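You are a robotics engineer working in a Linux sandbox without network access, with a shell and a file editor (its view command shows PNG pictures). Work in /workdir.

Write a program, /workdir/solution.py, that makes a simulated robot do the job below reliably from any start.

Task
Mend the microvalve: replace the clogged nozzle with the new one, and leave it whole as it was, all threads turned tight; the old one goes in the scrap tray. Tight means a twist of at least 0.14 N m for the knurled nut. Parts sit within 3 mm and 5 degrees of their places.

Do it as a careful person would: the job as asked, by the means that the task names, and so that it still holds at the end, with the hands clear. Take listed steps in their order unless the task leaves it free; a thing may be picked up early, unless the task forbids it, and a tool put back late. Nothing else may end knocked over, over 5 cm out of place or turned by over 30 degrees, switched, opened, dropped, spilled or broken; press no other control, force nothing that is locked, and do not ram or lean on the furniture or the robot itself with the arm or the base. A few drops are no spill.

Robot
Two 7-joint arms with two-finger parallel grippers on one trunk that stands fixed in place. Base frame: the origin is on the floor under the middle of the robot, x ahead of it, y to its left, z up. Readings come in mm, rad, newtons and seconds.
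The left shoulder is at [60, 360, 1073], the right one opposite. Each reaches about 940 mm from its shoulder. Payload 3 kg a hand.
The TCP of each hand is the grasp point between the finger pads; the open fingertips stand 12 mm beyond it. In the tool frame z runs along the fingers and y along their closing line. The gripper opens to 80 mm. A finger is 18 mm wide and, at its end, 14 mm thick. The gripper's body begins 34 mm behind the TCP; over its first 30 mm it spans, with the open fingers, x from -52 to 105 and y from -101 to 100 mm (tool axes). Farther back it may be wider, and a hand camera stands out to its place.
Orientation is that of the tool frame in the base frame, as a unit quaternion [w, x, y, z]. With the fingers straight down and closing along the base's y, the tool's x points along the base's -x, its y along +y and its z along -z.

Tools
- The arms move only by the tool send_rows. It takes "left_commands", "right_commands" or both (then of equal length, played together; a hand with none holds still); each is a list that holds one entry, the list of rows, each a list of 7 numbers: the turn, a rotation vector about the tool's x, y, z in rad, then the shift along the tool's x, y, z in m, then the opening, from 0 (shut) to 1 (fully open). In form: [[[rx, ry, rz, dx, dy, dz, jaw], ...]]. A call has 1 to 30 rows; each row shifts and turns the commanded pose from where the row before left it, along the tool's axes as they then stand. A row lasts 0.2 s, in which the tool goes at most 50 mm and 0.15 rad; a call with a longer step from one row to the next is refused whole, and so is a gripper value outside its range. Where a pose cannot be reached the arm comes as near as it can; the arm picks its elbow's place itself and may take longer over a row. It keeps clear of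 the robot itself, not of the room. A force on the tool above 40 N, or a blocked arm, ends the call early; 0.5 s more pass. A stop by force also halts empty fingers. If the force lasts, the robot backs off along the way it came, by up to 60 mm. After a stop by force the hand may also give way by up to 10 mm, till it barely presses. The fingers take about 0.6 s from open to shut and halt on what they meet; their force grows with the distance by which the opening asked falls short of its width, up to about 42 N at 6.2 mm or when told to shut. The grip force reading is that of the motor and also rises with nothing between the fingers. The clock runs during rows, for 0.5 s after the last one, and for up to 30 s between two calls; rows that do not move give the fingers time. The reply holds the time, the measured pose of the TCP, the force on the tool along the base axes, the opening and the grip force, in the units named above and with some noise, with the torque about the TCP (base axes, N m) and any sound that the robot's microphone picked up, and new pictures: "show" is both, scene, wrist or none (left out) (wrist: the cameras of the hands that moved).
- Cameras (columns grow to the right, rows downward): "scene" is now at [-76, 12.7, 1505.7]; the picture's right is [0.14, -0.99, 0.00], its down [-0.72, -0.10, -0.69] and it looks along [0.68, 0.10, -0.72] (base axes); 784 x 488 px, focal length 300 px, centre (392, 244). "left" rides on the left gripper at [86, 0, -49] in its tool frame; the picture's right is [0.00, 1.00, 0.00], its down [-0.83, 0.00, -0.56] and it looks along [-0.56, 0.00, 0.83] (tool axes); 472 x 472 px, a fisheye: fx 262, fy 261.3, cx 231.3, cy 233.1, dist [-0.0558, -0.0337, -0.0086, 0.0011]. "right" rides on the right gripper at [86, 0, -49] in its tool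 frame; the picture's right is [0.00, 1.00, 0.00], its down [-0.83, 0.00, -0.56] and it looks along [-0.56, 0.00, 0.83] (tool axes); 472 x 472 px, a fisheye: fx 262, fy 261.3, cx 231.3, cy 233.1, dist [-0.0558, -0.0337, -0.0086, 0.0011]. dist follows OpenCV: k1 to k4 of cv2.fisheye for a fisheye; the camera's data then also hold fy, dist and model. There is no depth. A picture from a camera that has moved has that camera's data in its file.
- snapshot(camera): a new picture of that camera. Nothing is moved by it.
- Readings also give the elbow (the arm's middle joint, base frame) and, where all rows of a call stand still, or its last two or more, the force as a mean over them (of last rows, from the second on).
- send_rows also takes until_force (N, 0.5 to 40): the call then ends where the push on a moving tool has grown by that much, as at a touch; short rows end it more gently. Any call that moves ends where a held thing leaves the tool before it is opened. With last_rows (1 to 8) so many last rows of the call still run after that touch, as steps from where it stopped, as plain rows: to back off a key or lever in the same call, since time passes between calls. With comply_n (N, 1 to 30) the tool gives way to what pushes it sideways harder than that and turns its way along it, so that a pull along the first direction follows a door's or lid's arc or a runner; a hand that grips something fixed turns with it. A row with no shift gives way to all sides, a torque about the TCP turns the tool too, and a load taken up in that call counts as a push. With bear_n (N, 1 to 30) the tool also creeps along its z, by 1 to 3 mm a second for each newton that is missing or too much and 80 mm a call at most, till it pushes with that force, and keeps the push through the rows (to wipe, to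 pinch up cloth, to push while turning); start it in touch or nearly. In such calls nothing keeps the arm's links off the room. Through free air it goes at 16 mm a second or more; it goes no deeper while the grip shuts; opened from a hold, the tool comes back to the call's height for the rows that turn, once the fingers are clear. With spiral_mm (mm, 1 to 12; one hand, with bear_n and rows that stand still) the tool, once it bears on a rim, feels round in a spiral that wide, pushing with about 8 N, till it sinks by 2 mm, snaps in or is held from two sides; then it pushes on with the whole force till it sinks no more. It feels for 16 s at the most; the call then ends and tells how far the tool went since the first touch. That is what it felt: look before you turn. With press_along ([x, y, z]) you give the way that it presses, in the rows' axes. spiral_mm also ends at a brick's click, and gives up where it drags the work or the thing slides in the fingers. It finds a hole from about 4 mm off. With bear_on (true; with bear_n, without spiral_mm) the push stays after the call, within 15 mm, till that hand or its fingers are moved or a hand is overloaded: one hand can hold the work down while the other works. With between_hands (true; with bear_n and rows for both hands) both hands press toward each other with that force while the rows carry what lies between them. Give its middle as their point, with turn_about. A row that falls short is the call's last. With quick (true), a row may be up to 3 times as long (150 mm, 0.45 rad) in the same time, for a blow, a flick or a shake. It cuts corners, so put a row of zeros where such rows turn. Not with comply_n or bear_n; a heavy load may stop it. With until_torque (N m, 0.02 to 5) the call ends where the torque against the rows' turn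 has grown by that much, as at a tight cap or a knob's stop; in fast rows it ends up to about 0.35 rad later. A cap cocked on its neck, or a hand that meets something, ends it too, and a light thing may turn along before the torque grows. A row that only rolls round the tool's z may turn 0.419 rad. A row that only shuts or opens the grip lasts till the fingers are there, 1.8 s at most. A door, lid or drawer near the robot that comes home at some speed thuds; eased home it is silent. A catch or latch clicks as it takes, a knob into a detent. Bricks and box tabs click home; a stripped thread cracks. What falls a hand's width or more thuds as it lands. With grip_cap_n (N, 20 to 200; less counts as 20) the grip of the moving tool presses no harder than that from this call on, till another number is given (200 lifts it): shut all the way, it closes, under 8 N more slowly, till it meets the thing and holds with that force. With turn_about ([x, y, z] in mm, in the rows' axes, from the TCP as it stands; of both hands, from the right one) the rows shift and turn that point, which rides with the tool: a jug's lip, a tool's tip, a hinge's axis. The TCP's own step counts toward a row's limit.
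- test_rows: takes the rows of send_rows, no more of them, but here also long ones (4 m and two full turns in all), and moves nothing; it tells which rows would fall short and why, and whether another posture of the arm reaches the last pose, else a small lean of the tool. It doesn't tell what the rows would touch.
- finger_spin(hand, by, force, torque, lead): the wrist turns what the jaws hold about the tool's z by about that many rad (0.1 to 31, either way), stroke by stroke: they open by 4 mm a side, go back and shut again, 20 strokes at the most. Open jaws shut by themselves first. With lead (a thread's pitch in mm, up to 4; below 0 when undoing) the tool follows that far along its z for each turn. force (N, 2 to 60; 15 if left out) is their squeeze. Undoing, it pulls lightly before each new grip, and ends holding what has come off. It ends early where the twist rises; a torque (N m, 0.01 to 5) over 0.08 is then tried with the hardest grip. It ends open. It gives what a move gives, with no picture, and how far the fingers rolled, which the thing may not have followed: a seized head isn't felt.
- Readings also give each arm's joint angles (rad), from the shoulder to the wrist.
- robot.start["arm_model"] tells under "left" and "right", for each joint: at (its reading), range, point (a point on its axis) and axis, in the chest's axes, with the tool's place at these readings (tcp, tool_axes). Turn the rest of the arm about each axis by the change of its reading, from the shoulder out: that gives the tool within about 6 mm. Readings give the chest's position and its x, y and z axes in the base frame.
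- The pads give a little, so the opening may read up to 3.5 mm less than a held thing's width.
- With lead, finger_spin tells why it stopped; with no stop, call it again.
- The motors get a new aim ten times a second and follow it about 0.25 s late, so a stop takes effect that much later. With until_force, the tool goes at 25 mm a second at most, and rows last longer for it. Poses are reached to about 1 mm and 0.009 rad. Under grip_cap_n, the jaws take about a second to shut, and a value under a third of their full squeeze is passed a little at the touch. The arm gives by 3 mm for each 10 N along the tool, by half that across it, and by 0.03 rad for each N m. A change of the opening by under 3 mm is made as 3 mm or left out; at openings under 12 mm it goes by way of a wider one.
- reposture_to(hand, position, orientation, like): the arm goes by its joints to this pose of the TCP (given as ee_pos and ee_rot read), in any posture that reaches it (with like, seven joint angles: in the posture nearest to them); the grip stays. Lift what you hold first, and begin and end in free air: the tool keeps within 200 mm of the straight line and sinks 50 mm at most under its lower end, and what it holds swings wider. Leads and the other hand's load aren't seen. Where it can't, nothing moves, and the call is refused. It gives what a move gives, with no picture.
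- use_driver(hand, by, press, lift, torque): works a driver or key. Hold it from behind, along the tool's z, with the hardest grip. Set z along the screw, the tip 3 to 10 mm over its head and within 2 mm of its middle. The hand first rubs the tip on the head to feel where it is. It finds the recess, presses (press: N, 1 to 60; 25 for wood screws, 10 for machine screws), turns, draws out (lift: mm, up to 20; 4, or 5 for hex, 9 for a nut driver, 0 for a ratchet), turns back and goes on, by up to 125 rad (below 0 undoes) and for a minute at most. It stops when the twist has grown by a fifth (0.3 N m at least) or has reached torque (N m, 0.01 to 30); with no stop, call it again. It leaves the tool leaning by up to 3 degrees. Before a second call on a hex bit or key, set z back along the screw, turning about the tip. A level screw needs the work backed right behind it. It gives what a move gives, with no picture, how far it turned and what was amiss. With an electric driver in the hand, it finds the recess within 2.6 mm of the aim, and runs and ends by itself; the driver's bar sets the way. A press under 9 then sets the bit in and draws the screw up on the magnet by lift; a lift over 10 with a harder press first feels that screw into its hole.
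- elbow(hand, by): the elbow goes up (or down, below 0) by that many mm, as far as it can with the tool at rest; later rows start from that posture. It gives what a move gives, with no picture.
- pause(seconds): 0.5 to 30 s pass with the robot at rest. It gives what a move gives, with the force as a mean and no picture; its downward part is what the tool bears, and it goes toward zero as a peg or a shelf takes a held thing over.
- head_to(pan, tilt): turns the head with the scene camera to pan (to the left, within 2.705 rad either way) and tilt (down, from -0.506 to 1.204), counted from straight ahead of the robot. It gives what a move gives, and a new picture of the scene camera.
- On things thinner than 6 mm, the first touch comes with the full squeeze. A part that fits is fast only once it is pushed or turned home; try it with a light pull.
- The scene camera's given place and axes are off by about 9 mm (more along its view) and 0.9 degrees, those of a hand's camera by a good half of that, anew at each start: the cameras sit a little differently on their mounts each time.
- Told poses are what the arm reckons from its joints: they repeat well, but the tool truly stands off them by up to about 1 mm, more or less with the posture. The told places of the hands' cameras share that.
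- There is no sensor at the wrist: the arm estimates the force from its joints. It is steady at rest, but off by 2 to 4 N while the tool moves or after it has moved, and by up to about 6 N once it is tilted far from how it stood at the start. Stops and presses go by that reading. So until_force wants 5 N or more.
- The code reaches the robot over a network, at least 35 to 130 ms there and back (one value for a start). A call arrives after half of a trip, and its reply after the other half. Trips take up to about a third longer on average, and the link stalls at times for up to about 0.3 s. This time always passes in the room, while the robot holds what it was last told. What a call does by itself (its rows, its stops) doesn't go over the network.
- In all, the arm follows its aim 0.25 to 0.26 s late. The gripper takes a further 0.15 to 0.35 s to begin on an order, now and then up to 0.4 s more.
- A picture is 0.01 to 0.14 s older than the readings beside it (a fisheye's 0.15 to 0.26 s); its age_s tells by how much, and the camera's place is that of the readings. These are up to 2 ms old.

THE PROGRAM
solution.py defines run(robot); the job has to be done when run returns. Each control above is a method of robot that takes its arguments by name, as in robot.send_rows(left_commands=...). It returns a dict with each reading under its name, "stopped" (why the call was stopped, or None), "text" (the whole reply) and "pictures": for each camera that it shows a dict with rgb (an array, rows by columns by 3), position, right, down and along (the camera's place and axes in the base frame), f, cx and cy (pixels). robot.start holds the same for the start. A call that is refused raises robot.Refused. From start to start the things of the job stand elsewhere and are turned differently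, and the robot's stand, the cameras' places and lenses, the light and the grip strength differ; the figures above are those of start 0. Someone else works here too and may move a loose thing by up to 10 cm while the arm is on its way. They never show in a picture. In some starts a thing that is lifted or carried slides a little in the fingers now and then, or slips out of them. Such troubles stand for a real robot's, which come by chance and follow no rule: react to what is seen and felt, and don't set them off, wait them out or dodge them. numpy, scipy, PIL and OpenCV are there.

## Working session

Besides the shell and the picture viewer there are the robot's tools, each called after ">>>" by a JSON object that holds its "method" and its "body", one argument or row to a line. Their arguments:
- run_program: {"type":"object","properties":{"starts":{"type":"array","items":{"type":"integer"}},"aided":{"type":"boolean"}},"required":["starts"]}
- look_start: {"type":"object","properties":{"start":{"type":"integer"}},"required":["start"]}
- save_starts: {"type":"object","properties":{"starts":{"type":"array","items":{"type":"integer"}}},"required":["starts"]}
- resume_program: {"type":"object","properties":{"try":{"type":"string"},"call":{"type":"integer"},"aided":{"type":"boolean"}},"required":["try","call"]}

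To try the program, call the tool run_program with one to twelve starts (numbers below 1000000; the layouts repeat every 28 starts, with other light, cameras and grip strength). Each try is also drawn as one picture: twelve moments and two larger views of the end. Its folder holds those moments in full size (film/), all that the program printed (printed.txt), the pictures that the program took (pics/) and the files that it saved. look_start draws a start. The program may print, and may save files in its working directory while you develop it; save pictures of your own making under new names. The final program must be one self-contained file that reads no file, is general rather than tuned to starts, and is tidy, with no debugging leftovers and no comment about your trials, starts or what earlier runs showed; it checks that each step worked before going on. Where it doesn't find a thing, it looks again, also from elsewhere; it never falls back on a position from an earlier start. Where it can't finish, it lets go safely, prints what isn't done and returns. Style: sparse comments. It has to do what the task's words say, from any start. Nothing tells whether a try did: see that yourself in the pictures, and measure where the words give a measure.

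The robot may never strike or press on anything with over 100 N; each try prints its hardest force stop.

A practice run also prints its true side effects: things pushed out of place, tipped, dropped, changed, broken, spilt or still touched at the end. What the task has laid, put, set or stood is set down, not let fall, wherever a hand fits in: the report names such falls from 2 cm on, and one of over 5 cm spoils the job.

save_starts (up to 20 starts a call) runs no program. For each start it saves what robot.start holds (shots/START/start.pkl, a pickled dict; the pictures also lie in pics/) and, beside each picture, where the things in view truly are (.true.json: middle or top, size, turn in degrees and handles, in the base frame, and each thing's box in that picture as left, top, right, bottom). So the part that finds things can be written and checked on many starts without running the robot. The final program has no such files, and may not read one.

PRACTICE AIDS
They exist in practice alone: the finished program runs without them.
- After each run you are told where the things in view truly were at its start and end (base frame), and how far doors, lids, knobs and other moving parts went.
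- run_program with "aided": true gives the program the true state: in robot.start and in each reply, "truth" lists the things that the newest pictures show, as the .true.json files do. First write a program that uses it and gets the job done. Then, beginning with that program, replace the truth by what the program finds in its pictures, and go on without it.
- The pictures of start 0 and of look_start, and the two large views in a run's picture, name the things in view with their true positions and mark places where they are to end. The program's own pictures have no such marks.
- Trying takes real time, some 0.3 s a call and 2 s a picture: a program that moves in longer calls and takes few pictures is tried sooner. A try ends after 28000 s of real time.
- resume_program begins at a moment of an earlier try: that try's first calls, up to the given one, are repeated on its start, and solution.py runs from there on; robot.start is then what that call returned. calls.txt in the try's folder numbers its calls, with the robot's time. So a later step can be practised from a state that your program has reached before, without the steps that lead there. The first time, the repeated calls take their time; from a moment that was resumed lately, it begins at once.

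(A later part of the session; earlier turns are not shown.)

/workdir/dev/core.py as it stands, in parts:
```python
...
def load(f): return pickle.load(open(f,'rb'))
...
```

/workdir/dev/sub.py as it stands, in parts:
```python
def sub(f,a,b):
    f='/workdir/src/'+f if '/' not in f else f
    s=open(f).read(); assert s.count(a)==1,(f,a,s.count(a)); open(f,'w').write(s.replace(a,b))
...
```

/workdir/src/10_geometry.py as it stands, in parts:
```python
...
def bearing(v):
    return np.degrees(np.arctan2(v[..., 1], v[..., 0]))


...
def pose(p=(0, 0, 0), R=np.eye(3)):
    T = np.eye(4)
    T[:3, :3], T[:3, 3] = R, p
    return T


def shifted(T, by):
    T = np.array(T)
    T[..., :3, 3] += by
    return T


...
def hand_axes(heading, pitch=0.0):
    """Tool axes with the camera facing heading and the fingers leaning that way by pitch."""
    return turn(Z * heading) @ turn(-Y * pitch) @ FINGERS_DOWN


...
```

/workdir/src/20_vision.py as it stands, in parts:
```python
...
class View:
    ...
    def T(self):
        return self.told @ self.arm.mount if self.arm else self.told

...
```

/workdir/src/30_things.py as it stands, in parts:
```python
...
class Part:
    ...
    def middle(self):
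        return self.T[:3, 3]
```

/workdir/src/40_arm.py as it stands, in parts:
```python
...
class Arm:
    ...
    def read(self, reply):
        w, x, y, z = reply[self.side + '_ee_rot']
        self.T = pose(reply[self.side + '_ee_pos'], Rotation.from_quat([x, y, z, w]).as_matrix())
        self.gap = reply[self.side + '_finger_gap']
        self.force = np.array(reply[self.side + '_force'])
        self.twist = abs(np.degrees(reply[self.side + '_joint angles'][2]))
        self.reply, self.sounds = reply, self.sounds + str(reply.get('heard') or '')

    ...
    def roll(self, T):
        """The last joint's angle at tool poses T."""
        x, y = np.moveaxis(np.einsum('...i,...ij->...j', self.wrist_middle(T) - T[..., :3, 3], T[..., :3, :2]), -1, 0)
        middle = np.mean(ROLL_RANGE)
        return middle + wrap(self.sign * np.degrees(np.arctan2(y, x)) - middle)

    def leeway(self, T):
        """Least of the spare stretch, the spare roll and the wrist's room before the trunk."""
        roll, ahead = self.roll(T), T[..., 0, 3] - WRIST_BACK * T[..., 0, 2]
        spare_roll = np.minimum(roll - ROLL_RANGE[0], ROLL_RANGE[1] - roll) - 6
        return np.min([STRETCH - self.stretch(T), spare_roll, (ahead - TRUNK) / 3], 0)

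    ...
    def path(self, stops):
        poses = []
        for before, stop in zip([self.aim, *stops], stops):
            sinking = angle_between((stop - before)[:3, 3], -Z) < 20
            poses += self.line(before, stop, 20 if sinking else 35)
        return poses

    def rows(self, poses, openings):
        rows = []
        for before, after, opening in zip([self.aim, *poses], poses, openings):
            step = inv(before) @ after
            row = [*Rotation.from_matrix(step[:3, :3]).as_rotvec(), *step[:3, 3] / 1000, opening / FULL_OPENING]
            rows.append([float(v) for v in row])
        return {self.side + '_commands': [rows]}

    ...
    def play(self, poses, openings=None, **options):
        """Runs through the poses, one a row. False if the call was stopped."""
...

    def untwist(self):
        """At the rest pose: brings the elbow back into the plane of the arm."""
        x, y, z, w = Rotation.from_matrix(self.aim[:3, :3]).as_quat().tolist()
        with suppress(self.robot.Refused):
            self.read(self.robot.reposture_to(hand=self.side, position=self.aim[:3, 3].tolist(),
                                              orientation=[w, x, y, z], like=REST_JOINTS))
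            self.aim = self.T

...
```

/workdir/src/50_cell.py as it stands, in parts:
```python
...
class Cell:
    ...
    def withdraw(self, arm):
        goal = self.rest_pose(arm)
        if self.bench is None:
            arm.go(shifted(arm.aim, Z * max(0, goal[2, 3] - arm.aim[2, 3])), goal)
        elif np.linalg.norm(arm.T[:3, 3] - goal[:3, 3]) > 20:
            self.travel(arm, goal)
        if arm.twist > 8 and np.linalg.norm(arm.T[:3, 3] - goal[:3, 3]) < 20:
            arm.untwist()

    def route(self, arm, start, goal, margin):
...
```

```bash
cd /workdir && cat src/80_job.py src/30_things.py
```

```text
# ---------------------------------------------------------------- the job

SWEEP = 52.0
STROKE_LEAD = THREAD_PITCH * 2 * SWEEP / 360
RUNNING_GRIP, HARDEST_PUSH, TIGHT = 30.0, 34.0, 0.18  # N, N, N m


class Job(Handler):
    def seated_grasp(self, part, heading=None):
        """The fitting grasp of a part that sits on the valve."""
        shape, grip = part.shape, part.shape.grips[0]
        heading = self.work_heading(self.main)[0] + shape.flats if heading is None else heading
        tool = pose(part.middle + Z * shape.hold[2, 3], hand_axes(heading))
        return Grasp(tool, grip.width + 12, grip, inv(tool) @ part.T)

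    def take_off(self, part):
        """Lifts a part off the valve and leaves it in the main hand, unless it slips out."""
        arm = self.use(self.main)
        for _ in range(4):
            seat, grasp = part.T, self.seated_grasp(part)
            arm.opening = grasp.opening
            self.travel(arm, self.hover(part, grasp.tool))
            if self.take(arm, part, grasp) and self.lift(arm, part.shape.entry + 10):
                part.fitted = False
                return
            if part.lost:
                arm.jaws(grasp.opening)
                part.T = seat
                if not self.seated(part):
                    return
        raise Trouble(f'the {part.name} does not come off')

    def seated(self, part):
        """Whether the pictures show the part in its place on the valve."""
        seat = part.T = self.bench @ part.seat
        if not self.confirm(part, self.main.view()):
            self.locate(part)
        part.fitted = np.linalg.norm(part.middle - seat[:3, 3]) < 3.5 and angle_between(part.T[:3, 2], Z) < 8
        part.T, part.lost = seat if part.fitted else part.T, False
        return part.fitted

    def stroke(self, arm, point, way, cap):
        """Opens, swings back, grips and turns the nut; way 1 undoes it. Ends holding."""
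        middle, wide = self.work_heading(arm)[0], NUT.grips[0].width + 7
        start, end = middle - way * SWEEP, middle + way * SWEEP
        now = middle + wrap(bearing(-arm.aim[:3, 0]) - middle)
        back = [pose(arm.aim[:3, 3], hand_axes(h)) for h in np.linspace(now, start, 2 + int(abs(now - start) / 21.5))[1:]]
        back += [pose(point, hand_axes(start))] * 2
        forth = [pose(point, hand_axes(h)) for h in np.linspace(start, end, 6)]
        forth += [shifted(forth[-1], Z * way * STROKE_LEAD)] * 2
        done = arm.play([arm.aim] + back + forth, [wide] * (1 + len(back)) + [0.0] * len(forth), grip_cap_n=cap)
        return done and arm.holds(NUT.grips[0])

    def spin(self, arm, nut, way, height, count, cap):
        """Strokes from that height over the nut's seat. Returns the height reached, or None if the jaws find no nut."""
        misses, seat = 0, apply(self.bench, nut.seat[:3, 3])
        while count > 0 and misses < 3:
            if self.stroke(arm, nut.middle + Z * (NUT.hold[2, 3] + height), way, cap):
                across = arm.T[:3, 1] * [1, 1, 0]
                offset = nut.middle - seat + 0.5 * across * (across @ (arm.T - arm.aim)[:3, 3])
                nut.T = pose(seat + np.clip(offset, -2, 2))
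                height = float(np.clip(height + way * STROKE_LEAD, 0, THREAD_LENGTH))
                count -= 1
            else:
                misses += 1
        return height if count == 0 else None

    def reach_nut(self, arm, nut, height):
        """Brings the open jaws round a nut at that height on its stud. False if something is in their way."""
        tool = shifted(self.seated_grasp(nut).tool, Z * height)
        arm.opening = NUT.grips[0].width + 10
        self.travel(arm, shifted(tool, Z * 25))
        arm.go(shifted(tool, Z * 15), exact=True)
        if all(arm.feel(tool, force) and arm.T[2, 3] > tool[2, 3] + 3 for force in (7, 9)):
            arm.go(shifted(tool, Z * 25))
            return False
        return True

    def unscrew(self, nut, height=0.0):
        """Leaves the nut in the main hand, unless it slips out and falls off its stud."""
        arm, grip = self.use(self.main), NUT.grips[0]
        if not self.reach_nut(arm, nut, height):
            raise Trouble('the fingers do not get round a nut')
        count = int((THREAD_LENGTH - height) / STROKE_LEAD) + 2
        for _ in range(10):
            reached, count = self.spin(arm, nut, 1, height, count, HARDEST_GRIP), 2
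            if reached is None:
                break
            height, tool, seat = reached, arm.aim, nut.T
            arm.load, arm.grip, arm.hold = nut, grip, NUT.hold
            if not arm.feel(shifted(tool, Z * 5), 7) and arm.T[2, 3] > tool[2, 3] + 3.5 and self.lift(arm, 15):
                nut.fitted = False
                return
            if self.carrying(arm):
                arm.load = None
                arm.go(tool)
                continue
            nut.T = seat
            if not (self.reach_nut(arm, nut, height) and arm.grasp(grip)):
                break
            nut.fitted, nut.lost = True, False
        else:
            raise Trouble('a nut does not come off')
        self.leave_stud(arm, nut)

    def leave_stud(self, arm, nut):
        """Backs away from a stud on which the jaws found no nut."""
        arm.jaws(NUT.grips[0].width + 7)
        arm.go(shifted(arm.aim, Z * 25))
        nut.T = pose([*nut.middle[:2], self.level + NUT.top])
        nut.fitted, nut.lost = False, True

    def resists(self, arm, nut):
        """Whether the wrist feels the full twist when the hardest grip tries to turn the nut on."""
        headings = self.work_heading(arm)[0] + np.arange(SWEEP, -SWEEP, -5)
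        start, *turning = (self.seated_grasp(nut, heading).tool for heading in headings)
        arm.jaws(NUT.grips[0].width + 7)
        if not (arm.go(start) and arm.grasp(NUT.grips[0])):
            return False
        return not arm.play(turning, until_torque=TIGHT) and 'torque' in arm.reply['stopped']

    def screw_on(self, nut):
        """Runs down a nut that rests on its stud, and checks its twist and its height."""
        arm, height = self.main, THREAD_LENGTH
        arm.load, nut.T = None, self.bench @ nut.seat
        for _ in range(3):
            if (self.spin(arm, nut, -1, height, int(height / STROKE_LEAD) + 2, RUNNING_GRIP) is None
                    or self.spin(arm, nut, -1, 0, 4, HARDEST_GRIP) is None):
                self.leave_stud(arm, nut)
                return False
            tight = any(self.resists(arm, nut) for _ in range(3))
            arm.jaws(NUT.grips[0].width + 7)
            arm.go(shifted(arm.aim, Z * 22))
            top = self.touch_top(arm, nut.middle + Z * NUT.top, self.work_heading(arm)[0])
            if top is None:
                raise Trouble('a nut is not felt on its stud')
            height = float(np.clip(top - nut.middle[2] - NUT.top, 0, THREAD_LENGTH))
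            if tight and height < 1.2:
                return True
            if not self.reach_nut(arm, nut, height):
                break
        self.unscrew(nut, height)
        return False

    def fasten(self, nut):
        for _ in range(3):
            self.put_on(nut)
            if self.screw_on(nut):
                return
        raise Trouble('a nut does not run down its stud')

    def insert(self, arm):
        """Lowers the load into its place, feeling round for it if it lands on the rim."""
        shape, tool = arm.load.shape, self.seat_pose(arm.load, arm.hold)
        home = {NUT: THREAD_LENGTH + 2.5, HOOD: 5.0}.get(shape, 2.5)
        arm.go(shifted(tool, Z * (shape.entry + 5)), exact=True)
        for force, search in ((6, False), (9, False), (6, True), (9, False), (6, True)):
            if search:
                arm.play([arm.aim] * 3, bear_n=8, spiral_mm=4)
            arm.feel(pose([*arm.aim[:2, 3], tool[2, 3] - 3], tool[:3, :3]), force)
            if not self.carrying(arm):
                return False
            if arm.T[2, 3] < tool[2, 3] + home:
                return True
        self.lift(arm, shape.entry + 10)
        return False

    def put_on(self, part):
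        """Fetches a part and brings it to its place on the valve; ends holding it there."""
        for _ in range(10):
            arm = self.pick_up(part)
            if self.ready(arm) and self.travel(arm, shifted(self.seat_pose(part, arm.hold), Z * (part.shape.entry + 18))):
                self.check_hold(arm)
                if self.carrying(arm) and self.ready(arm) and self.insert(arm):
                    part.fitted = True
                    return
            if self.carrying(arm):
                self.put_aside(arm)
        raise Trouble(f'the {part.name} does not go into its place')

    def lay_in(self, part):
        for _ in range(3):
            self.put_on(part)
            self.let_go(self.main)
            if self.seated(part):
                return
        raise Trouble(f'the {part.name} does not stay in its place')

    def press(self, arm):
        """Pushes straight down from a touch, harder step by step, till something snaps."""
        start, rest = arm.aim, arm.force
        for _ in range(12):
            push = arm.force - rest
            if 'snap' in arm.sounds or np.linalg.norm(arm.force) > HARDEST_PUSH:
                break
            if not arm.play([shifted(arm.aim, [*push[:2] / 10, -2.0 if push[2] < 25 else -1.2])] * 3):
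                break
        arm.play(arm.line(arm.aim, pose([*arm.T[:2, 3], start[2, 3] - 1], start[:3, :3]), 5))

    def snap_on_hood(self):
        arm, hood = self.main, self.hood
        arm.sounds = ''
        self.put_on(hood)
        self.press(arm)
        self.let_go(arm)
        hood.T = self.bench @ hood.seat
        middle = hood.middle + Z * HOOD.top
        for _ in range(3):
            top = self.touch_top(arm, middle, self.work_heading(arm)[0])
            if top is None or top > middle[2] + 5:
                break
            if top < middle[2] + (1.2 if 'snap' in arm.sounds else 0.6):
                return
            arm.sounds = ''
            arm.feel(shifted(arm.aim, -Z * 30))
            self.press(arm)
        raise Trouble('the hood has not snapped home')

    def in_tray(self):
        """Looks whether the clogged nozzle lies in the scrap tray."""
        if self.old.lost:
            self.locate(self.old)
        local = np.abs(apply(inv(self.tray.T), self.old.middle))
        return local[0] < 50 and local[1] < 40 and local[2] < 15

    def scrap(self):
        """Takes the clogged nozzle to the tray, by way of the bench if it has to change hands."""
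        favourite = self.main
        for _ in range(10):
            if not any(arm.load for arm in self.arms) and self.in_tray():
                return
            arm = self.pick_up(self.old, favourite)
            spots = lattice((-25, 0, 25), (-15, 0, 15), [-7])
            _, tool = next(self.placings(arm, np.linalg.norm(spots, axis=1) / 4, apply(self.tray.T, spots)), (0, None))
            if tool is None:
                favourite = next(other for other in self.arms if other is not arm)
                self.put_aside(arm, favourite)
            elif self.travel(arm, shifted(tool, Z * 75)):
                if self.confirm(self.tray, arm.view()):
                    self.set_down(arm, tool)
                else:
                    self.locate(self.tray)
            self.carrying(arm)
        raise Trouble('the clogged nozzle is not in the scrap tray')

    def check_scrap(self):
        if not any(self.confirm(self.old, view) for view in self.looks(self.old, self.old.middle, 2)):
            self.old.lost = True
            self.locate(self.tray)
            self.scrap()

    def steps(self):
        yield 'find the things', self.survey
        yield 'take the hood off', lambda: (self.take_off(self.hood), self.park(self.hood))
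        for nut in self.nuts:
            yield 'take a nut off', lambda nut=nut: (self.unscrew(nut), self.park(nut))
        yield 'take the heater plate off', lambda: (self.take_off(self.plate), self.park(self.plate))
        yield 'scrap the clogged nozzle', lambda: (self.take_off(self.old), self.scrap())
        yield 'seat the new nozzle', lambda: self.lay_in(self.new)
        yield 'put the heater plate back', lambda: self.lay_in(self.plate)
        for nut in self.nuts[::-1]:
            yield 'screw a nut on tight', lambda nut=nut: self.fasten(nut)
        yield 'snap the hood on', self.snap_on_hood
        yield 'check the scrap tray', self.check_scrap

    def clear_hands(self):
        for arm in self.arms:
            try:
                if self.bench is not None and self.carrying(arm):
                    self.put_aside(arm)
                arm.jaws(max(arm.gap, 40.0))
                self.withdraw(arm)
            except (Trouble, self.robot.Refused) as trouble:
                print(f'The {arm.side} hand is not clear: {trouble}.')


def run(robot):
    job = Job(robot)
    steps = list(job.steps())
    for done, (_, step) in enumerate(steps):
        try:
            step()
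        except (Trouble, robot.Refused) as trouble:
            print(f'Stopped: {trouble}. Not done:', ', '.join(name for name, _ in steps[done:]))
            break
    job.clear_hands()


# ---------------------------------------------------------------- the things

# Bench frame: origin on the bench under the valve, x along the valve, y toward its back.
USUAL_BENCH_HEIGHT = 720.0
BENCH_AREA = ((-320, 340), (-225, 260))
SUPPORTS = Boxes.spanning((-600, 600, -500, 600, -40, 0), (-70, 70, -45, 45, 0, 8),
                          (-255, -105, -118, 62, 0, 6), (115, 225, 15, 65, 0, 6))
BRASS_FITTING = Boxes.spanning((-60, -47, -4.5, 4.5, 34, 45))
VALVE = BRASS_FITTING + Boxes.spanning(
    (-47, 47, -18, 18, 8, 58), (47, 58, -6, 6, 31, 44), (-38, 38, -33, 30, 8, 21), (-42, 42, -13, 13, 58, 66),
    (-36, -24, -6, 6, 66, 76), (24, 36, -6, 6, 66, 76), (-33, -27, -3, 3, 76, 97), (27, 33, -3, 3, 76, 97),
    (-2, 2, -2, 2, 66, 73))
PEGS = Boxes.spanning((-202, -194, -48, -8, 6, 14), (-166, -158, -48, -8, 6, 14), (-222, -218, -86, -81, 6, 14),
                      (-142, -138, -86, -81, 6, 14), (145, 150, 38, 42, 6, 13), (190, 195, 38, 42, 6, 13))
STUD_OFFSET, THREAD_PITCH, THREAD_LENGTH = 30.0, 1.0, 6.0
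FULL_OPENING, FINGERTIP = 80.0, 12.0


class Grip:
    """Jaws across one of the axes (None: any across z), with the pads on the points and off the avoided ones."""

    def __init__(self, axes, width, points, slack, avoid=np.zeros((0, 3)), spread=2.0):
        self.axes, self.width, self.points, self.slack = axes, width, points, slack
        self.avoid, self.spread = avoid, spread


class Shape:
    """A kind of thing about its middle.

    Each of its rests is the side that is up, the lean from which it settles there, and the regrips needed to stand it up.
    It is fitted with the first grip, the fingertips a rise above its underside, and goes in from entry above its seat.
    """

    def __init__(self, pieces, colour=None, tint=None, area=None, grips=(), rests=((Z, 0, 0),), boxes=None,
                 certain=0.55, rise=0.0, flats=0, symmetry=360, entry=0.0):
        self.pieces, self.colour, self.tint, self.area, self.certain = pieces, colour, tint, area, certain
        self.grips, self.rests, self.flats, self.symmetry, self.entry = grips, rests, flats, symmetry, entry
        self.corners = np.vstack(pieces)
        self.top, self.radius = self.corners[:, 2].max(), np.linalg.norm(self.corners, axis=1).max()
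        self.boxes = boxes or Boxes.spanning(*[np.column_stack([p.min(0), p.max(0)]) for p in pieces])
        self.hold = pose(Z * (rise + FINGERTIP - self.below(np.eye(3))), FINGERS_DOWN @ turn(Z * flats))

    def below(self, R):
        """How far the thing reaches under its middle when turned by R."""
        return -(self.corners @ R[2]).min()


def shank(low, high):
    return lattice([0], [0], np.arange(low, high + 0.1, 2))


def lying(steps):
    return [(up, 17, steps) for up in ring(1, 0, 12)]


def nozzle_shape(colour, tint, steps):
    hexagon = np.vstack([ring(9.8, z, 6, 30) for z in (-14.5, -4.5)])
    neck = np.vstack([ring(5.75, -4.5), ring(5.75, 6.5), ring(1, 14.5)])
    grips = [Grip(None, 17, shank(-13.5, -5.5), 35, spread=4.5),
             Grip(None, 11.5, shank(-3, 5), 20, avoid=np.vstack([ring(9.8, z) for z in (-14.5, -9.5, -4.5)])),
             Grip([Z], 29, np.zeros((3, 3)), 10)]
    return Shape([hexagon, neck], colour, tint, (60, 750), grips, [(Z, 22, 0)] + lying(steps),
                 rise=2.5, flats=30, symmetry=60, entry=7)


NEW_NOZZLE = nozzle_shape(lambda v: (v.yellow > 0.15) & (v.red > 0.04) & (v.red < 0.33), (1, 0, -1), 1)
OLD_NOZZLE = nozzle_shape(lambda v: (v.yellow > 0.1) & (v.red > v.yellow / 3) & (v.red < 0.36) & (v.level < 0.27),
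                          (-1, -1, 0), 0)
HOOD = Shape([np.vstack([rounded(45, 17, 4.5, -23), rounded(45, 17, 4.5, 22.4), rounded(44.5, 16.5, 4.5, 23.5),
                         rounded(43.4, 15.4, 4.5, 24)])],
             lambda v: (v.yellow < -0.13) & (v.red < -0.08), (-1, 0, 1), (900, 9000),
             [Grip([Y], 34, lattice(range(-36, 37, 8), [0], range(-18, 19, 6)), 20),
              Grip([Z], 47.5, np.vstack([lattice((-43, 43), range(-12, 13, 4), [0]),
                                         lattice(range(-40, 41, 5), (-16, 16), [0])]), 14)],
             [(Z, 15, 0), (X, 11, 1), (Y, 20, 2), (-X, 11, 1), (-Y, 20, 2), (-Z, 15, 2)], rise=22, entry=41)
PLATE = Shape([np.vstack([rounded(39.5, 12, 1, z) for z in (-4.5, 4.5)])], lambda v: v.red > 0.3, (1, -1, 0), (400, 2800),
              [Grip([Y], 24, lattice(range(-36, 37, 4), [0], (-2, 0, 2)), 25),
               Grip([Z], 9, lattice(range(-36, 37, 6), range(-9, 10, 6), [0]), 25)],
              [(Z, 25, 0), (X, 4, 1), (Y, 10, 2), (-X, 4, 1), (-Y, 10, 2), (-Z, 25, 0)], rise=2, entry=21)
NUT = Shape([np.vstack([ring(10.25, -3), ring(10.25, 7)]), np.vstack([ring(6, -7), ring(6, -3)])],
            grips=[Grip(None, 20.5, shank(-2, 6), 25), Grip([Z], 14, ring(3, 0, 6), 60, spread=11)],
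            rests=[(Z, 20, 0), *lying(1), (-Z, 20, 2)], certain=0.33, rise=3.5, symmetry=15, entry=12)
TRAY = Shape([np.vstack([rounded(55, 45, 5, 11), rounded(54, 44, 5, -9), rounded(52, 42, 5, -11)])],
             lambda v: (v.yellow > 0.3) & (v.red < 0.2), (0.5, 0.5, -1), (4000, 20000),
             boxes=Boxes.spanning((-55, 55, -45, 45, -11, -7), (-55, -52, -45, 45, -7, 11), (52, 55, -45, 45, -7, 11),
                                  (-55, 55, -45, -42, -7, 11), (-55, 55, 42, 45, -7, 11)))


def nut_edges(T, eye):
    """The points of a nut's edges that show from the eye, and the edges' directions."""
    eye = apply(inv(T), eye)
    side = unit(np.cross(Z, eye))
    circles = np.vstack([ring(r, z, int(3 * r)) for r, z in ((9.9, 6.8), (10, -2.9), (5.9, -6.9), (3.4, 7), (3.4, -7))])
    lines = np.vstack([shank(low, high) + s * r * side for r, low, high in ((10.1, -2, 6), (6, -6, -4)) for s in (-1, 1)])
    if abs(T[2, 2]) < 0.9:
        knurl = np.vstack([ring(10.1, z, 18) for z in (-0.5, 2, 4.5)])
        lines = np.vstack([lines, knurl[angle_between(knurl * [1, 1, 0], eye - knurl) < 81]])
    points, ways = np.vstack([circles, lines]), np.vstack([unit(np.cross(Z, circles)), np.tile(Z, (len(lines), 1))])
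    x, y, z = (points + unit(eye - points) * np.arange(1.5, 22, 0.7)[:, None, None]).T
    hidden = ((np.hypot(x, y) < 9.7) & (np.abs(z - 2) < 4.7)) | ((np.hypot(x, y) < 5.6) & (np.abs(z + 4) < 2.8))
    return apply(T, points[~hidden.any(1)]), ways[~hidden.any(1)] @ T[:3, :3].T


def bore_shade(views, T):
    """How bright a nut's bore is against the face around it, in the views that look into it."""
    shades = []
    for view in views:
        facing = unit(apply(inv(T), view.eye))[2]
        if abs(facing) > 0.3:
            bore, face = (view.sample(view.level, view.project(apply(T, ring(r, 7 * np.sign(facing))))) for r in (1.5, 4.8))
            shades.append(np.median(bore) / (np.median(face) + 0.01))
    return min(np.mean(shades or 1), 1)


def fit_nut(views, guesses, shifts):
    """The match and the pose of the best of the guesses, each tried at all the shifts."""
    fits = []
    for T in guesses:
        match = np.mean([edge_match(view, *nut_edges(T, view.eye), shifts) for view in views], 0)
        fits.append((match.max(), shifted(T, shifts[match.argmax()])))
    return max(fits, key=lambda f: f[0])


class Part:
    """T is where it was last known to be; seat is its place on the valve, in the bench frame."""

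    def __init__(self, name, shape, seat=None, fitted=True):
        self.name, self.shape, self.T = name, shape, None
        self.lost = self.tumbled = False
        self.seat = None if seat is None else pose(seat)
        self.fitted = fitted and seat is not None

    @property
    def boxes(self):
        return NOTHING if self.T is None else self.shape.boxes.at(self.T)

    @property
    def middle(self):
        return self.T[:3, 3]
```

```bash
cd /workdir && cat dev/trace.py; head -5 runs/033_start307/calls.txt; awk 'NR>1' runs/033_start307/calls.txt | grep -n "" | sed -n '420,470p' | cut -c1-150; cat dev/probe.py
```

```text
# ---- development tracing
import pickle, time, traceback, functools
np.set_printoptions(precision=1, suppress=True, linewidth=200)
DEV = dict(n=0, job=None, truth={}, log=open('trace.txt', 'w'), t=0, depth=0)
def say(*a):
    print('%5.0f' % DEV['t'], ' ' * DEV['depth'], *a, file=DEV['log'], flush=True)
def fmt(v):
    J = DEV['job']
    if isinstance(v, Part): return v.name
    if isinstance(v, Arm): return v.side[0].upper()
    if isinstance(v, View): return 'v%d' % getattr(v, 'n', -1)
    if isinstance(v, Grip): return 'grip%.0f' % v.width
    if isinstance(v, np.ndarray) and v.shape == (4, 4):
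        T = inv(J.bench) @ v if J.bench is not None else v
        if T[2, 2] < -0.5: return '<%s h%.0f p%.0f>' % (T[:3, 3], bearing(-T[:3, 0]), np.degrees(np.arcsin(-T[2, 0])))
        return '<%s y%.0f t%.0f@%.0f>' % (T[:3, 3], bearing(T[:3, 0]), angle_between(T[:3, 2], Z), bearing(T[:3, 2]))
    if isinstance(v, np.ndarray) and v.shape == (3,): return str(apply(inv(J.bench), v) if J.bench is not None else v)
    if isinstance(v, Grasp): return '%s open%.0f %s hold%s' % (fmt(v.tool), v.opening, fmt(v.grip), v.hold[:3, 3])
    if isinstance(v, (list, tuple)): return '(' + ','.join(fmt(x) for x in v[:5]) + ')'
    if isinstance(v, (float, np.floating)): return '%.1f' % v
    return str(v)[:30]
TRUE = {'new nozzle': 'nozzle', 'hood': 'nozzle hood', 'nut': 'knurled nut'}
def versus(name, T):
    c = [t for t in DEV['truth'] if t['name'] == TRUE.get(name, name) and 'centre' in t]
    if T is None or not c: return ''
    t = min(c, key=lambda t: np.linalg.norm(T[:3, 3] - t['centre']))
    return ' err%s dyaw%.0f truetilt%d' % (T[:3, 3] - t['centre'], wrap(bearing(T[:3, 0]) - t['yaw'], 60), t['tilt'])
def traced(cls, name, extra=None, args=True):
    f = getattr(cls, name)
    @functools.wraps(f)
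    def g(self, *a, **k):
        outer = extra == 'outer'
        if outer: say('>', name, *map(fmt, a)); DEV['depth'] += 1
        try: r = f(self, *a, **k)
        finally:
            if outer: DEV['depth'] -= 1
        if not outer: say(name, *(map(fmt, a) if args else ()), '->', fmt(r), extra(self, a, r) if extra else '')
        return r
    setattr(cls, name, g)
def state(A): return '%s j%.0f gap%.1f f%s %s %s' % (fmt(A.T), A.twist, A.gap, A.force, (A.reply['stopped'] or '')[:50], A.reply.get('heard', ''))
_read = Arm.read
def read(self, reply):
    _read(self, reply); self.torque = np.array(reply[self.side + '_wrist_torque']); DEV['t'] = reply['time']
    if reply.get('heard'): say('HEARD', reply['heard'])
Arm.read = read
_play = Arm.play
def play(self, poses, openings=None, **k):
    r = _play(self, poses, openings, **k)
    if 'bear_n' in k: say('BEAR', state(self), [l for l in self.reply['text'].split('\n') if not l.startswith(('left_', 'right_', 'chest', 'head', 'time'))])
    elif not r and 'until_force' not in k and 'until_torque' not in k: say('STOP', state(self))
    elif len(poses) == 3 and poses[0] is poses[2] and self.load is DEV['job'].hood: say('push', state(self))
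    return r
Arm.play = play
def view(self):
    r = self.robot.snapshot(camera=self.side); DEV['truth'] = r.get('truth') or []
    v = View(r['pictures'][self.side], self, fingers(self.gap).at(self.T)); v.n = DEV['n'] = DEV['n'] + 1; J = DEV['job']
    pickle.dump(dict(v.lens, side=self.side, tool=self.T, gap=self.gap, mount=self.mount, truth=DEV['truth'], bench=J.bench, hold=self.hold,
                     load=self.load and J.parts.index(self.load), parts=[p.T for p in J.parts], leaflet=(J.leaflet.T, J.leaflet.half)), open('v%03d.pkl' % v.n, 'wb'))
    return v
Arm.view = view
for n in 'take_off unscrew screw_on put_on scrap snap_on_hood put_aside locate calibrate push_free clear_hands insert press'.split(): traced(Job, n, 'outer')
traced(Arm, 'feel', lambda A, a, r: state(A)); traced(Arm, 'grasp', lambda A, a, r: state(A))
traced(Job, 'stroke', lambda J, a, r: '%s gap%.1f f%s tz%.2f' % (fmt(a[0].T), a[0].gap, a[0].force, a[0].torque[2]), False)
traced(Job, 'look', lambda J, a, r: fmt(a[0].T) + (' NOTE no look' if r is None else ''), False)
traced(Job, 'confirm', lambda J, a, r: fmt(a[0].T) + versus(a[0].name, a[0].T))
traced(Job, 'measure', lambda J, a, r: ' m%.2f' % r[0] + versus(a[0].name, r[1]))
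traced(Job, 'check_hold', lambda J, a, r: 'v%d hold %s tilt %.1f' % (DEV['n'], a[0].hold[:3, 3], np.degrees(np.arcsin(a[0].hold[0, 2]))) + (versus(a[0].load.name, a[0].T @ a[0].hold) if a[0].load else ' LOST'))
traced(Job, 'adjust_mount', lambda J, a, r: 'mount %s %s hood %s' % (a[0].mount[:3, 3], Rotation.from_matrix(a[0].mount[:3, :3]).as_rotvec(degrees=True).round(2).tolist(), J.hood.T[:3, 3]) + versus('hood', J.hood.T), False)
traced(Job, 'measure_leaflet', lambda J, a, r: '%s %s' % ([fmt(T) for T in J.leaflet.T], J.leaflet.half))
traced(Arm, 'untwist', lambda A, a, r: 'NOTE twist %.0f' % A.twist); traced(Job, 'withdraw', 'outer'); traced(Job, 'touch_top'); traced(Job, 'darkest'); traced(Job, 'resists', lambda J, a, r: state(a[0]) + str(a[0].reply['stopped'])[50:]); traced(Job, 'seated'); traced(Job, 'in_tray'); traced(Job, 'choose_grasp', None, False); traced(Job, 'set_down', 'outer'); traced(Job, 'find_valve', lambda J, a, r: str(J.bench[:3, 3]) + versus('hood', J.hood.T))
_reaches = Arm.reaches
def reaches(self, stops):
    r = _reaches(self, stops)
    if not r: say('NOTE unreachable', fmt(self), fmt(stops[-1]))
    return r
Arm.reaches = reaches
_init = Job.__init__
def init(self, robot): DEV['job'] = self; _init(self, robot)
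Job.__init__ = init
_run = run
def run(robot):
    t = time.time()
    try: _run(robot)
    except Exception:
        say(traceback.format_exc()); print(traceback.format_exc()[-700:])
    print('real %.0f s, %d pictures' % (time.time() - t, DEV['n']))
1 3.4 s send_rows
2 4.5 s reposture_to
3 8.0 s send_rows
4 9.3 s reposture_to
5 10.3 s head_to
420:421 693.0 s send_rows
421:422 694.2 s test_rows
422:423 694.3 s test_rows
423:424 696.2 s send_rows
424:425 698.5 s send_rows
425:426 699.9 s send_rows
426:427 701.4 s send_rows
427:428 701.5 s snapshot
428:429 701.6 s test_rows
429:430 703.4 s send_rows
430:431 703.4 s snapshot
431:432 705.0 s send_rows
432:433 706.4 s send_rows
433:434 707.7 s send_rows
434:435 709.1 s send_rows
435:436 710.4 s send_rows
436:437 711.8 s send_rows
437:438 713.1 s send_rows
438:439 713.2 s test_rows
439:440 713.2 s test_rows
440:441 713.3 s test_rows
441:442 714.5 s send_rows
442:443 715.5 s send_rows
443:444 715.7 s test_rows
444:445 715.8 s test_rows
445:446 715.9 s test_rows
446:447 715.9 s test_rows
447:448 718.1 s send_rows
448:449 718.1 s snapshot
449:450 719.1 s test_rows
450:451 723.1 s send_rows
451:452 723.1 s snapshot
452:453 723.5 s test_rows
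453:454 723.5 s test_rows
454:455 723.6 s test_rows
455:456 723.6 s test_rows
456:457 723.7 s test_rows
457:458 723.8 s test_rows
458:459 723.8 s test_rows
459:460 723.9 s test_rows
460:461 724.0 s test_rows
461:462 724.0 s test_rows
462:463 724.1 s test_rows
463:464 724.2 s test_rows
464:465 724.2 s test_rows
465:466 724.3 s test_rows
466:467 724.4 s test_rows
467:468 724.4 s test_rows
468:469 724.5 s test_rows
469:470 724.6 s test_rows
470:471 724.6 s test_rows

def run(robot):
    np.set_printoptions(precision=2, suppress=True)
    r = robot.pause(seconds=0.5)
    def mk(side, sign):
        A = Arm.__new__(Arm); A.robot, A.side, A.sign, A.sounds, A.opening = robot, side, sign, '', 0.0
        A.shoulder = np.array([60, 360 * sign, 1073.]); A.read(r); A.aim = A.T; return A
    def show(A, t): print(t, A.side, np.array(A.reply[A.side + '_joint angles']), A.reply[A.side + '_elbow'], A.T[:3, 3], A.reply['time'])
    def repo(A, T):
        x, y, z, w = Rotation.from_matrix(T[:3, :3]).as_quat(); b = np.radians(bearing(T[:3, 3] - A.shoulder))
        try:
            A.read(robot.reposture_to(hand=A.side, position=list(T[:3, 3]), orientation=[w, x, y, z], like=[float(b), 0, 0, 2.3, 0, 1, float(b)])); A.aim = A.T; show(A, 'repo')
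        except robot.Refused as e: print('refused', e)
    for A, out in ((mk('left', 1), (690, 20)), (mk('right', -1), (700, -100))):
        rest = pose(A.shoulder + [280, A.sign * 80, 50], hand_axes(0))
        if A.sign > 0: A.go(shifted(A.aim, Z * 150), rest)
        show(A, 'rest'); repo(A, rest)
        for k in range(3):
            T = pose([*out, 850], hand_axes(-30 * A.sign))
            A.go(pose([out[0] - 60, out[1] * .8 + 72 * A.sign, 1100], T[:3, :3]), T); show(A, 'out')
            A.go(pose([out[0] - 60, out[1] * .8 + 72 * A.sign, 1100], T[:3, :3]), rest); show(A, 'rest')
        repo(A, rest)
```

```bash
cd /workdir && cat > dev/probe307.py <<'EOF'

def run(robot):
    np.set_printoptions(precision=2, suppress=True, linewidth=200)
    r = robot.pause(seconds=0.5)
    def mk(side, sign):
        A = Arm.__new__(Arm); A.robot, A.side, A.sign, A.sounds, A.opening = robot, side, sign, '', 0.0
        A.shoulder = np.array([60, 360 * sign, 1073.]); A.read(r); A.aim = A.T; return A
    def show(A, t): print(t, A.side, np.array(A.reply[A.side + '_joint angles']), A.reply[A.side + '_elbow'], A.T[:3, 3], bearing(-A.T[:3,0]), A.reply['time'])
    A = mk('left', 1)
    show(A, 'now')
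    B = np.array(BENCH)
    goal = B @ pose([30, 0, 130.4], hand_axes(0))
    up = shifted(A.aim, Z * (goal[2, 3] - A.aim[2, 3]))
    print(goal[:3,3], A.leeway(goal), A.roll(goal), A.roll(A.aim))
    poses = A.path([up, goal])
    print(len(poses), robot.test_rows(**A.rows(poses, [0] * len(poses)))['text'])
EOF
python3 - <<'EOF'
import pickle
d=pickle.load(open('/workdir/runs/033_start307/v046.pkl','rb'))
print(d['bench'].tolist())
open('/workdir/dev/probe307.py','a').write('\nBENCH = %r\n' % d['bench'].tolist())
EOF
cat dev/build.sh; dev/build.sh dev/probe307.py; grep -n "^43[6-9] " runs/033_start307/calls.txt
```

```text
[[0.7071615546428239, 0.7070520034871158, 0.0, 660.135403604222], [-0.7070520034871158, 0.7071615546428239, 0.0, 79.60547001610954], [0.0, 0.0, 1.0, 719.9000000815337], [0.0, 0.0, 0.0, 1.0]]
#!/bin/bash
# build.sh [extra files]: concatenates src into solution.py
cd /workdir; cat src/[1-9]*.py "$@" > solution.py; python3 -m py_compile solution.py && wc -l solution.py
1842 solution.py
436:436 710.4 s send_rows
437:437 711.8 s send_rows
438:438 713.1 s send_rows
439:439 713.2 s test_rows
```

>>> {"method": "resume_program", "body": {
  "try": "033_start307",
  "call": 438,
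  "aided": true
}}

```text
start 307: the program ran to its end; ended at 714 s after 2 calls; force stops 0; side effects: jv nut1 is still touched; picture: runs/034_start307/film.png
truly, at the start (base frame, mm): nozzle middle [863.0, -112.0, 734.0], turned 50.0 degrees; nozzle hood middle [660.0, 80.0, 802.0], turned -45.0 degrees; scrap top [688.0, -80.0, 724.0], turned 102.0 degrees; scrap tray middle [688.0, -80.0, 731.0], turned 102.0 degrees; leaflet middle [881.0, 245.0, 853.0], turned -41.0 degrees
truly, at the end (base frame, mm): nozzle middle [660.0, 80.0, 800.0], turned 75.0 degrees; heater plate middle [659.0, 80.0, 800.0], turned -45.0 degrees; nozzle hood middle [547.0, -19.0, 744.0], turned -60.0 degrees; knurled nut middle [462.0, 37.0, 727.0], turned 93.0 degrees; knurled nut middle [406.0, 94.0, 751.0], turned -158.0 degrees; clogged nozzle middle [690.0, -81.0, 738.0], turned -60.0 degrees; scrap top [688.0, -80.0, 724.0], turned 102.0 degrees; scrap tray middle [688.0, -80.0, 731.0], turned 102.0 degrees
now left [ 1.02  0.75 -0.51  1.99 -2.48 -0.57  1.89] [236.1, 152.7, 1254.0] [405.9  93.5 759.6] -74.72528744706456 714.2
[681.35  58.39 850.3 ] 113.11300352070634 -19.103425448938765 -37.19494392834011
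11 left hand would fall short: row 2, 3, 4, 5, 6, 7, 8, 9, 10, 11 (row 2: joint 6, 7 at its end (1 is at the shoulder); short by 31.0 mm and 0.017 rad; another posture of the arm reaches the last pose)
```

```bash
cd /workdir && awk '$2>552 && $2<586 && $4!="test_rows"' runs/033_start307/calls.txt | tr '\n' ';'; python3 - <<'EOF'
import pickle,glob
import numpy as np
s=pickle.load(open(sorted(glob.glob('/workdir/shots/*/start.pkl'))[0],'rb'))
m=s['arm_model']['left']
for k,v in m.items(): print(k, np.round(v,2).tolist() if not isinstance(v,str) else v)
EOF
```

```text
260 555.5 s send_rows;261 555.6 s snapshot;262 557.2 s send_rows;263 558.5 s send_rows;264 560.1 s send_rows;265 561.4 s send_rows;266 562.6 s send_rows;267 563.9 s send_rows;279 576.3 s send_rows;280 578.5 s send_rows;281 580.1 s send_rows;282 581.6 s send_rows;284 584.6 s send_rows;285 584.7 s snapshot;at [0.08, -0.47, 0.11, 2.47, 0.05, 1.14, 0.15]
range [[-2.86, 2.86], [-1.73, 1.73], [-2.86, 2.86], [0.1, 3.04], [-2.86, 2.86], [-0.58, 3.12], [-3.65, 2.08]]
point [[60.0, 360.0, 0.0], [60.0, 360.0, 0.0], [-82.1, 371.6, 282.0], [-9.8, 357.0, 319.0], [368.5, 294.0, 234.3], [368.5, 294.0, 234.3], [455.3, 280.4, 127.2]]
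axis [[0.0, 0.0, -1.0], [0.08, 1.0, 0.0], [0.45, -0.04, -0.89], [0.17, 0.98, 0.05], [-0.9, 0.14, 0.42], [0.15, 0.99, -0.0], [0.0, 0.0, 1.0]]Traceback (most recent call last):
  File "<stdin>", line 5, in <module>
    return _wrapfunc(a, 'round', decimals=decimals, out=out)
    return _wrapit(obj, method, *args, **kwds)
    result = getattr(arr, method)(*args, **kwds)
numpy._core._exceptions._UFuncOutputCastingError: Cannot cast ufunc 'multiply' output from dtype('float64') to dtype('bool') with casting rule 'same_kind'
```

```bash
cd /workdir && python3 - <<'EOF'
s=open('dev/probe307.py').read()
a=s.index("    B = np.array(BENCH)"); b=s.index("\nBENCH =")
s=s[:a]+'''    rest = pose(A.shoulder + [280, 80, 50], hand_axes(0))
    up = shifted(A.aim, Z * (rest[2, 3] - A.aim[2, 3]))
    poses = A.path([up, rest])
    print(len(poses), robot.test_rows(**A.rows(poses, [0] * len(poses)))['text'])
    for T in A.path([up, rest]):
        A.play([T] * 2); show(A, 'err %s' % (A.T - T)[:3, 3])
    A.aim = rest
    A.untwist(); show(A, 'untwisted')
'''+s[b:]
open('dev/probe307.py','w').write(s)
EOF
dev/build.sh dev/probe307.py
```

```text
1844 solution.py
```

>>> {"method": "resume_program", "body": {
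  "try": "033_start307",
  "call": 282,
  "aided": true
}}

```text
start 307: the program ran to its end; ended at 607 s after 24 calls; force stops 0; side effects: none; picture: runs/035_start307/film.png
truly, at the start (base frame, mm): nozzle middle [863.0, -112.0, 734.0], turned 50.0 degrees; nozzle hood middle [660.0, 80.0, 802.0], turned -45.0 degrees; scrap top [688.0, -80.0, 724.0], turned 102.0 degrees; scrap tray middle [688.0, -80.0, 731.0], turned 102.0 degrees; leaflet middle [881.0, 245.0, 853.0], turned -41.0 degrees
truly, at the end (base frame, mm): nozzle middle [660.0, 80.0, 800.0], turned 75.0 degrees; heater plate middle [659.0, 80.0, 800.0], turned -45.0 degrees; nozzle hood middle [547.0, -19.0, 744.0], turned -60.0 degrees; knurled nut middle [462.0, 37.0, 727.0], turned 93.0 degrees; knurled nut middle [404.0, 112.0, 727.0], turned -109.0 degrees; clogged nozzle middle [690.0, -81.0, 738.0], turned -60.0 degrees; scrap top [688.0, -80.0, 724.0], turned 102.0 degrees
1.4 950.6] -74.79117052525491 587.5
err [-0.4   0.   -1.02] left [-0.7   0.19  1.19  2.22 -2.86 -0.57  2.07] [176.9, 358.1, 1378.0] [403.3 101.1 984.1] -75.10120302418483 589.2
err [ -0.1    0.2  -34.49] left [-0.7   0.18  1.19  2.22 -2.85 -0.58  2.07] [176.0, 358.0, 1378.0] [403.6 101.3 985.1] -75.10120302418483 590.0
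err [ -1.3    0.   -66.06] left [-0.78  0.19  1.27  2.23 -2.86 -0.57  2.08] [173.9, 361.9, 1379.0] [402.4 101.1 988. ] -75.33849948277606 590.7
err [ -0.9    0.2  -97.63] left [-0.79  0.18  1.28  2.23 -2.85 -0.58  2.07] [172.1, 361.0, 1380.2] [402.8 101.3 990.9] -75.33849948277606 591.5
err [  -1.5    1.1 -129.1] left [-0.88  0.18  1.37  2.23 -2.86 -0.57  2.07] [170.0, 366.0, 1381.1] [402.2 102.2 993.9] -75.52302047549446 592.2
err [   1.49  -19.91 -130.6 ] left [-0.97  0.16  1.42  2.26 -2.81 -0.57  2.04] [161.8, 365.0, 1383.1] [399.4 112.  992.4] -73.05941981588332 593.0
err [   6.08  -39.72 -132.3 ] left [-1.07  0.15  1.51  2.28 -2.82 -0.57  2.07] [158.1, 368.0, 1384.1] [398.2 123.  990.7] -70.37107949151722 593.7
err [  10.97  -60.33 -134.3 ] left [-1.2   0.13  1.6   2.31 -2.79 -0.57  2.07] [151.2, 367.0, 1386.9] [397.3 133.2 988.7] -67.91806445792453 594.6
err [  16.46  -80.64 -136.9 ] left [-1.29  0.13  1.67  2.33 -2.79 -0.56  2.08] [148.0, 370.0, 1387.1] [397.  143.7 986.1] -65.68170315099053 595.3
err [  23.45 -101.75 -138.3 ] left [-1.37  0.12  1.72  2.34 -2.78 -0.57  2.09] [144.8, 369.1, 1388.0] [398.2 153.4 984.7] -62.97736519470473 596.1
err [  33.15 -111.85 -143.8 ] left [-1.51  0.1   1.8   2.36 -2.76 -0.57  2.09] [141.0, 367.9, 1389.1] [402.1 174.1 979.2] -58.41009329900766 596.8
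err [  42.94 -122.46 -148.3 ] left [-1.74  0.07  1.97  2.38 -2.72 -0.57  2.09] [136.2, 364.0, 1391.1] [406.1 194.3 974.7] -53.46107480640535 597.6
err [  54.23 -133.27 -152.1 ] left [-1.93  0.06  2.09  2.4  -2.7  -0.56  2.09] [134.8, 363.9, 1391.0] [411.6 214.3 970.9] -49.00655285970788 598.4
err [  69.72 -134.58 -159.2 ] left [-2.7   0.02  2.77  2.4  -2.64 -0.57  2.07] [137.9, 355.9, 1390.0] [421.3 243.8 963.8] -41.95548539404782 599.8
err [  75.51 -165.49 -159.1 ] left [-2.7   0.02  2.77  2.4  -2.64 -0.57  2.08] [137.9, 355.9, 1390.0] [421.3 243.7 963.9] -41.95548539404782 600.6
err [  90.  -175.6 -163.5] left [-2.71 -0.    2.72  2.4  -2.61 -0.57  2.06] [143.0, 358.9, 1389.0] [430.  264.4 959.5] -36.870544284310114 601.3
untwisted left [-0.27 -0.88 -0.    2.68 -0.01  1.33 -0.27] [-123.0, 309.0, 1339.2] [ 339.8  439.8 1123.1] 0.11459106246551529 607.0
```

```bash
cd /workdir && cat > /tmp/e.py <<'EOF'
exec(open('dev/sub.py').read())
sub('src/40_arm.py', """        self.twist = abs(np.degrees(reply[self.side + '_joint angles'][2]))
""", """        self.twist = np.abs(np.degrees(reply[self.side + '_joint angles'])[[2, 4]]).max()
""")
sub('src/40_arm.py', '''    def untwist(self):
        """At the rest pose: brings the elbow back into the plane of the arm."""
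        x, y, z, w = Rotation.from_matrix(self.aim[:3, :3]).as_quat().tolist()
        with suppress(self.robot.Refused):
            self.read(self.robot.reposture_to(hand=self.side, position=self.aim[:3, 3].tolist(),
''', '''    def untwist(self, rest):
        """Goes to the rest pose by the joints, with upper arm and forearm rolled back to their middle."""
        x, y, z, w = Rotation.from_matrix(rest[:3, :3]).as_quat().tolist()
        with suppress(self.robot.Refused):
            self.read(self.robot.reposture_to(hand=self.side, position=rest[:3, 3].tolist(),
''')
sub('src/50_cell.py', """        if arm.twist > 8 and np.linalg.norm(arm.T[:3, 3] - goal[:3, 3]) < 20:
            arm.untwist()
""", """        if arm.twist > 8 and arm.T[2, 3] > goal[2, 3] - 200:
            arm.untwist(goal)
""")
EOF
python3 /tmp/e.py; dev/build.sh dev/trace.py; cat dev/odd.sh
```

```text
1912 solution.py
#!/bin/bash
# odd.sh run start... : unusual lines of the traces
r=$1; shift
for s in "$@"; do echo "== $s"; grep -E "STOP|BEAR|LOST|(confirm|seated|resists|grasp|stroke|measure|twist|adjust_mount|choose_placing).*-> (False|None)|> locate|NOTE" runs/${r}_start$s/trace.txt | sed -e 's/stopped in row \([0-9]*\) ([a-z]* hand): /r\1 /g' -e 's/\["[a-z]* joints allow[^"]*", //' -e 's/  */ /g' | cut -c1-${W:-170} | head -${N:-30}; done
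```

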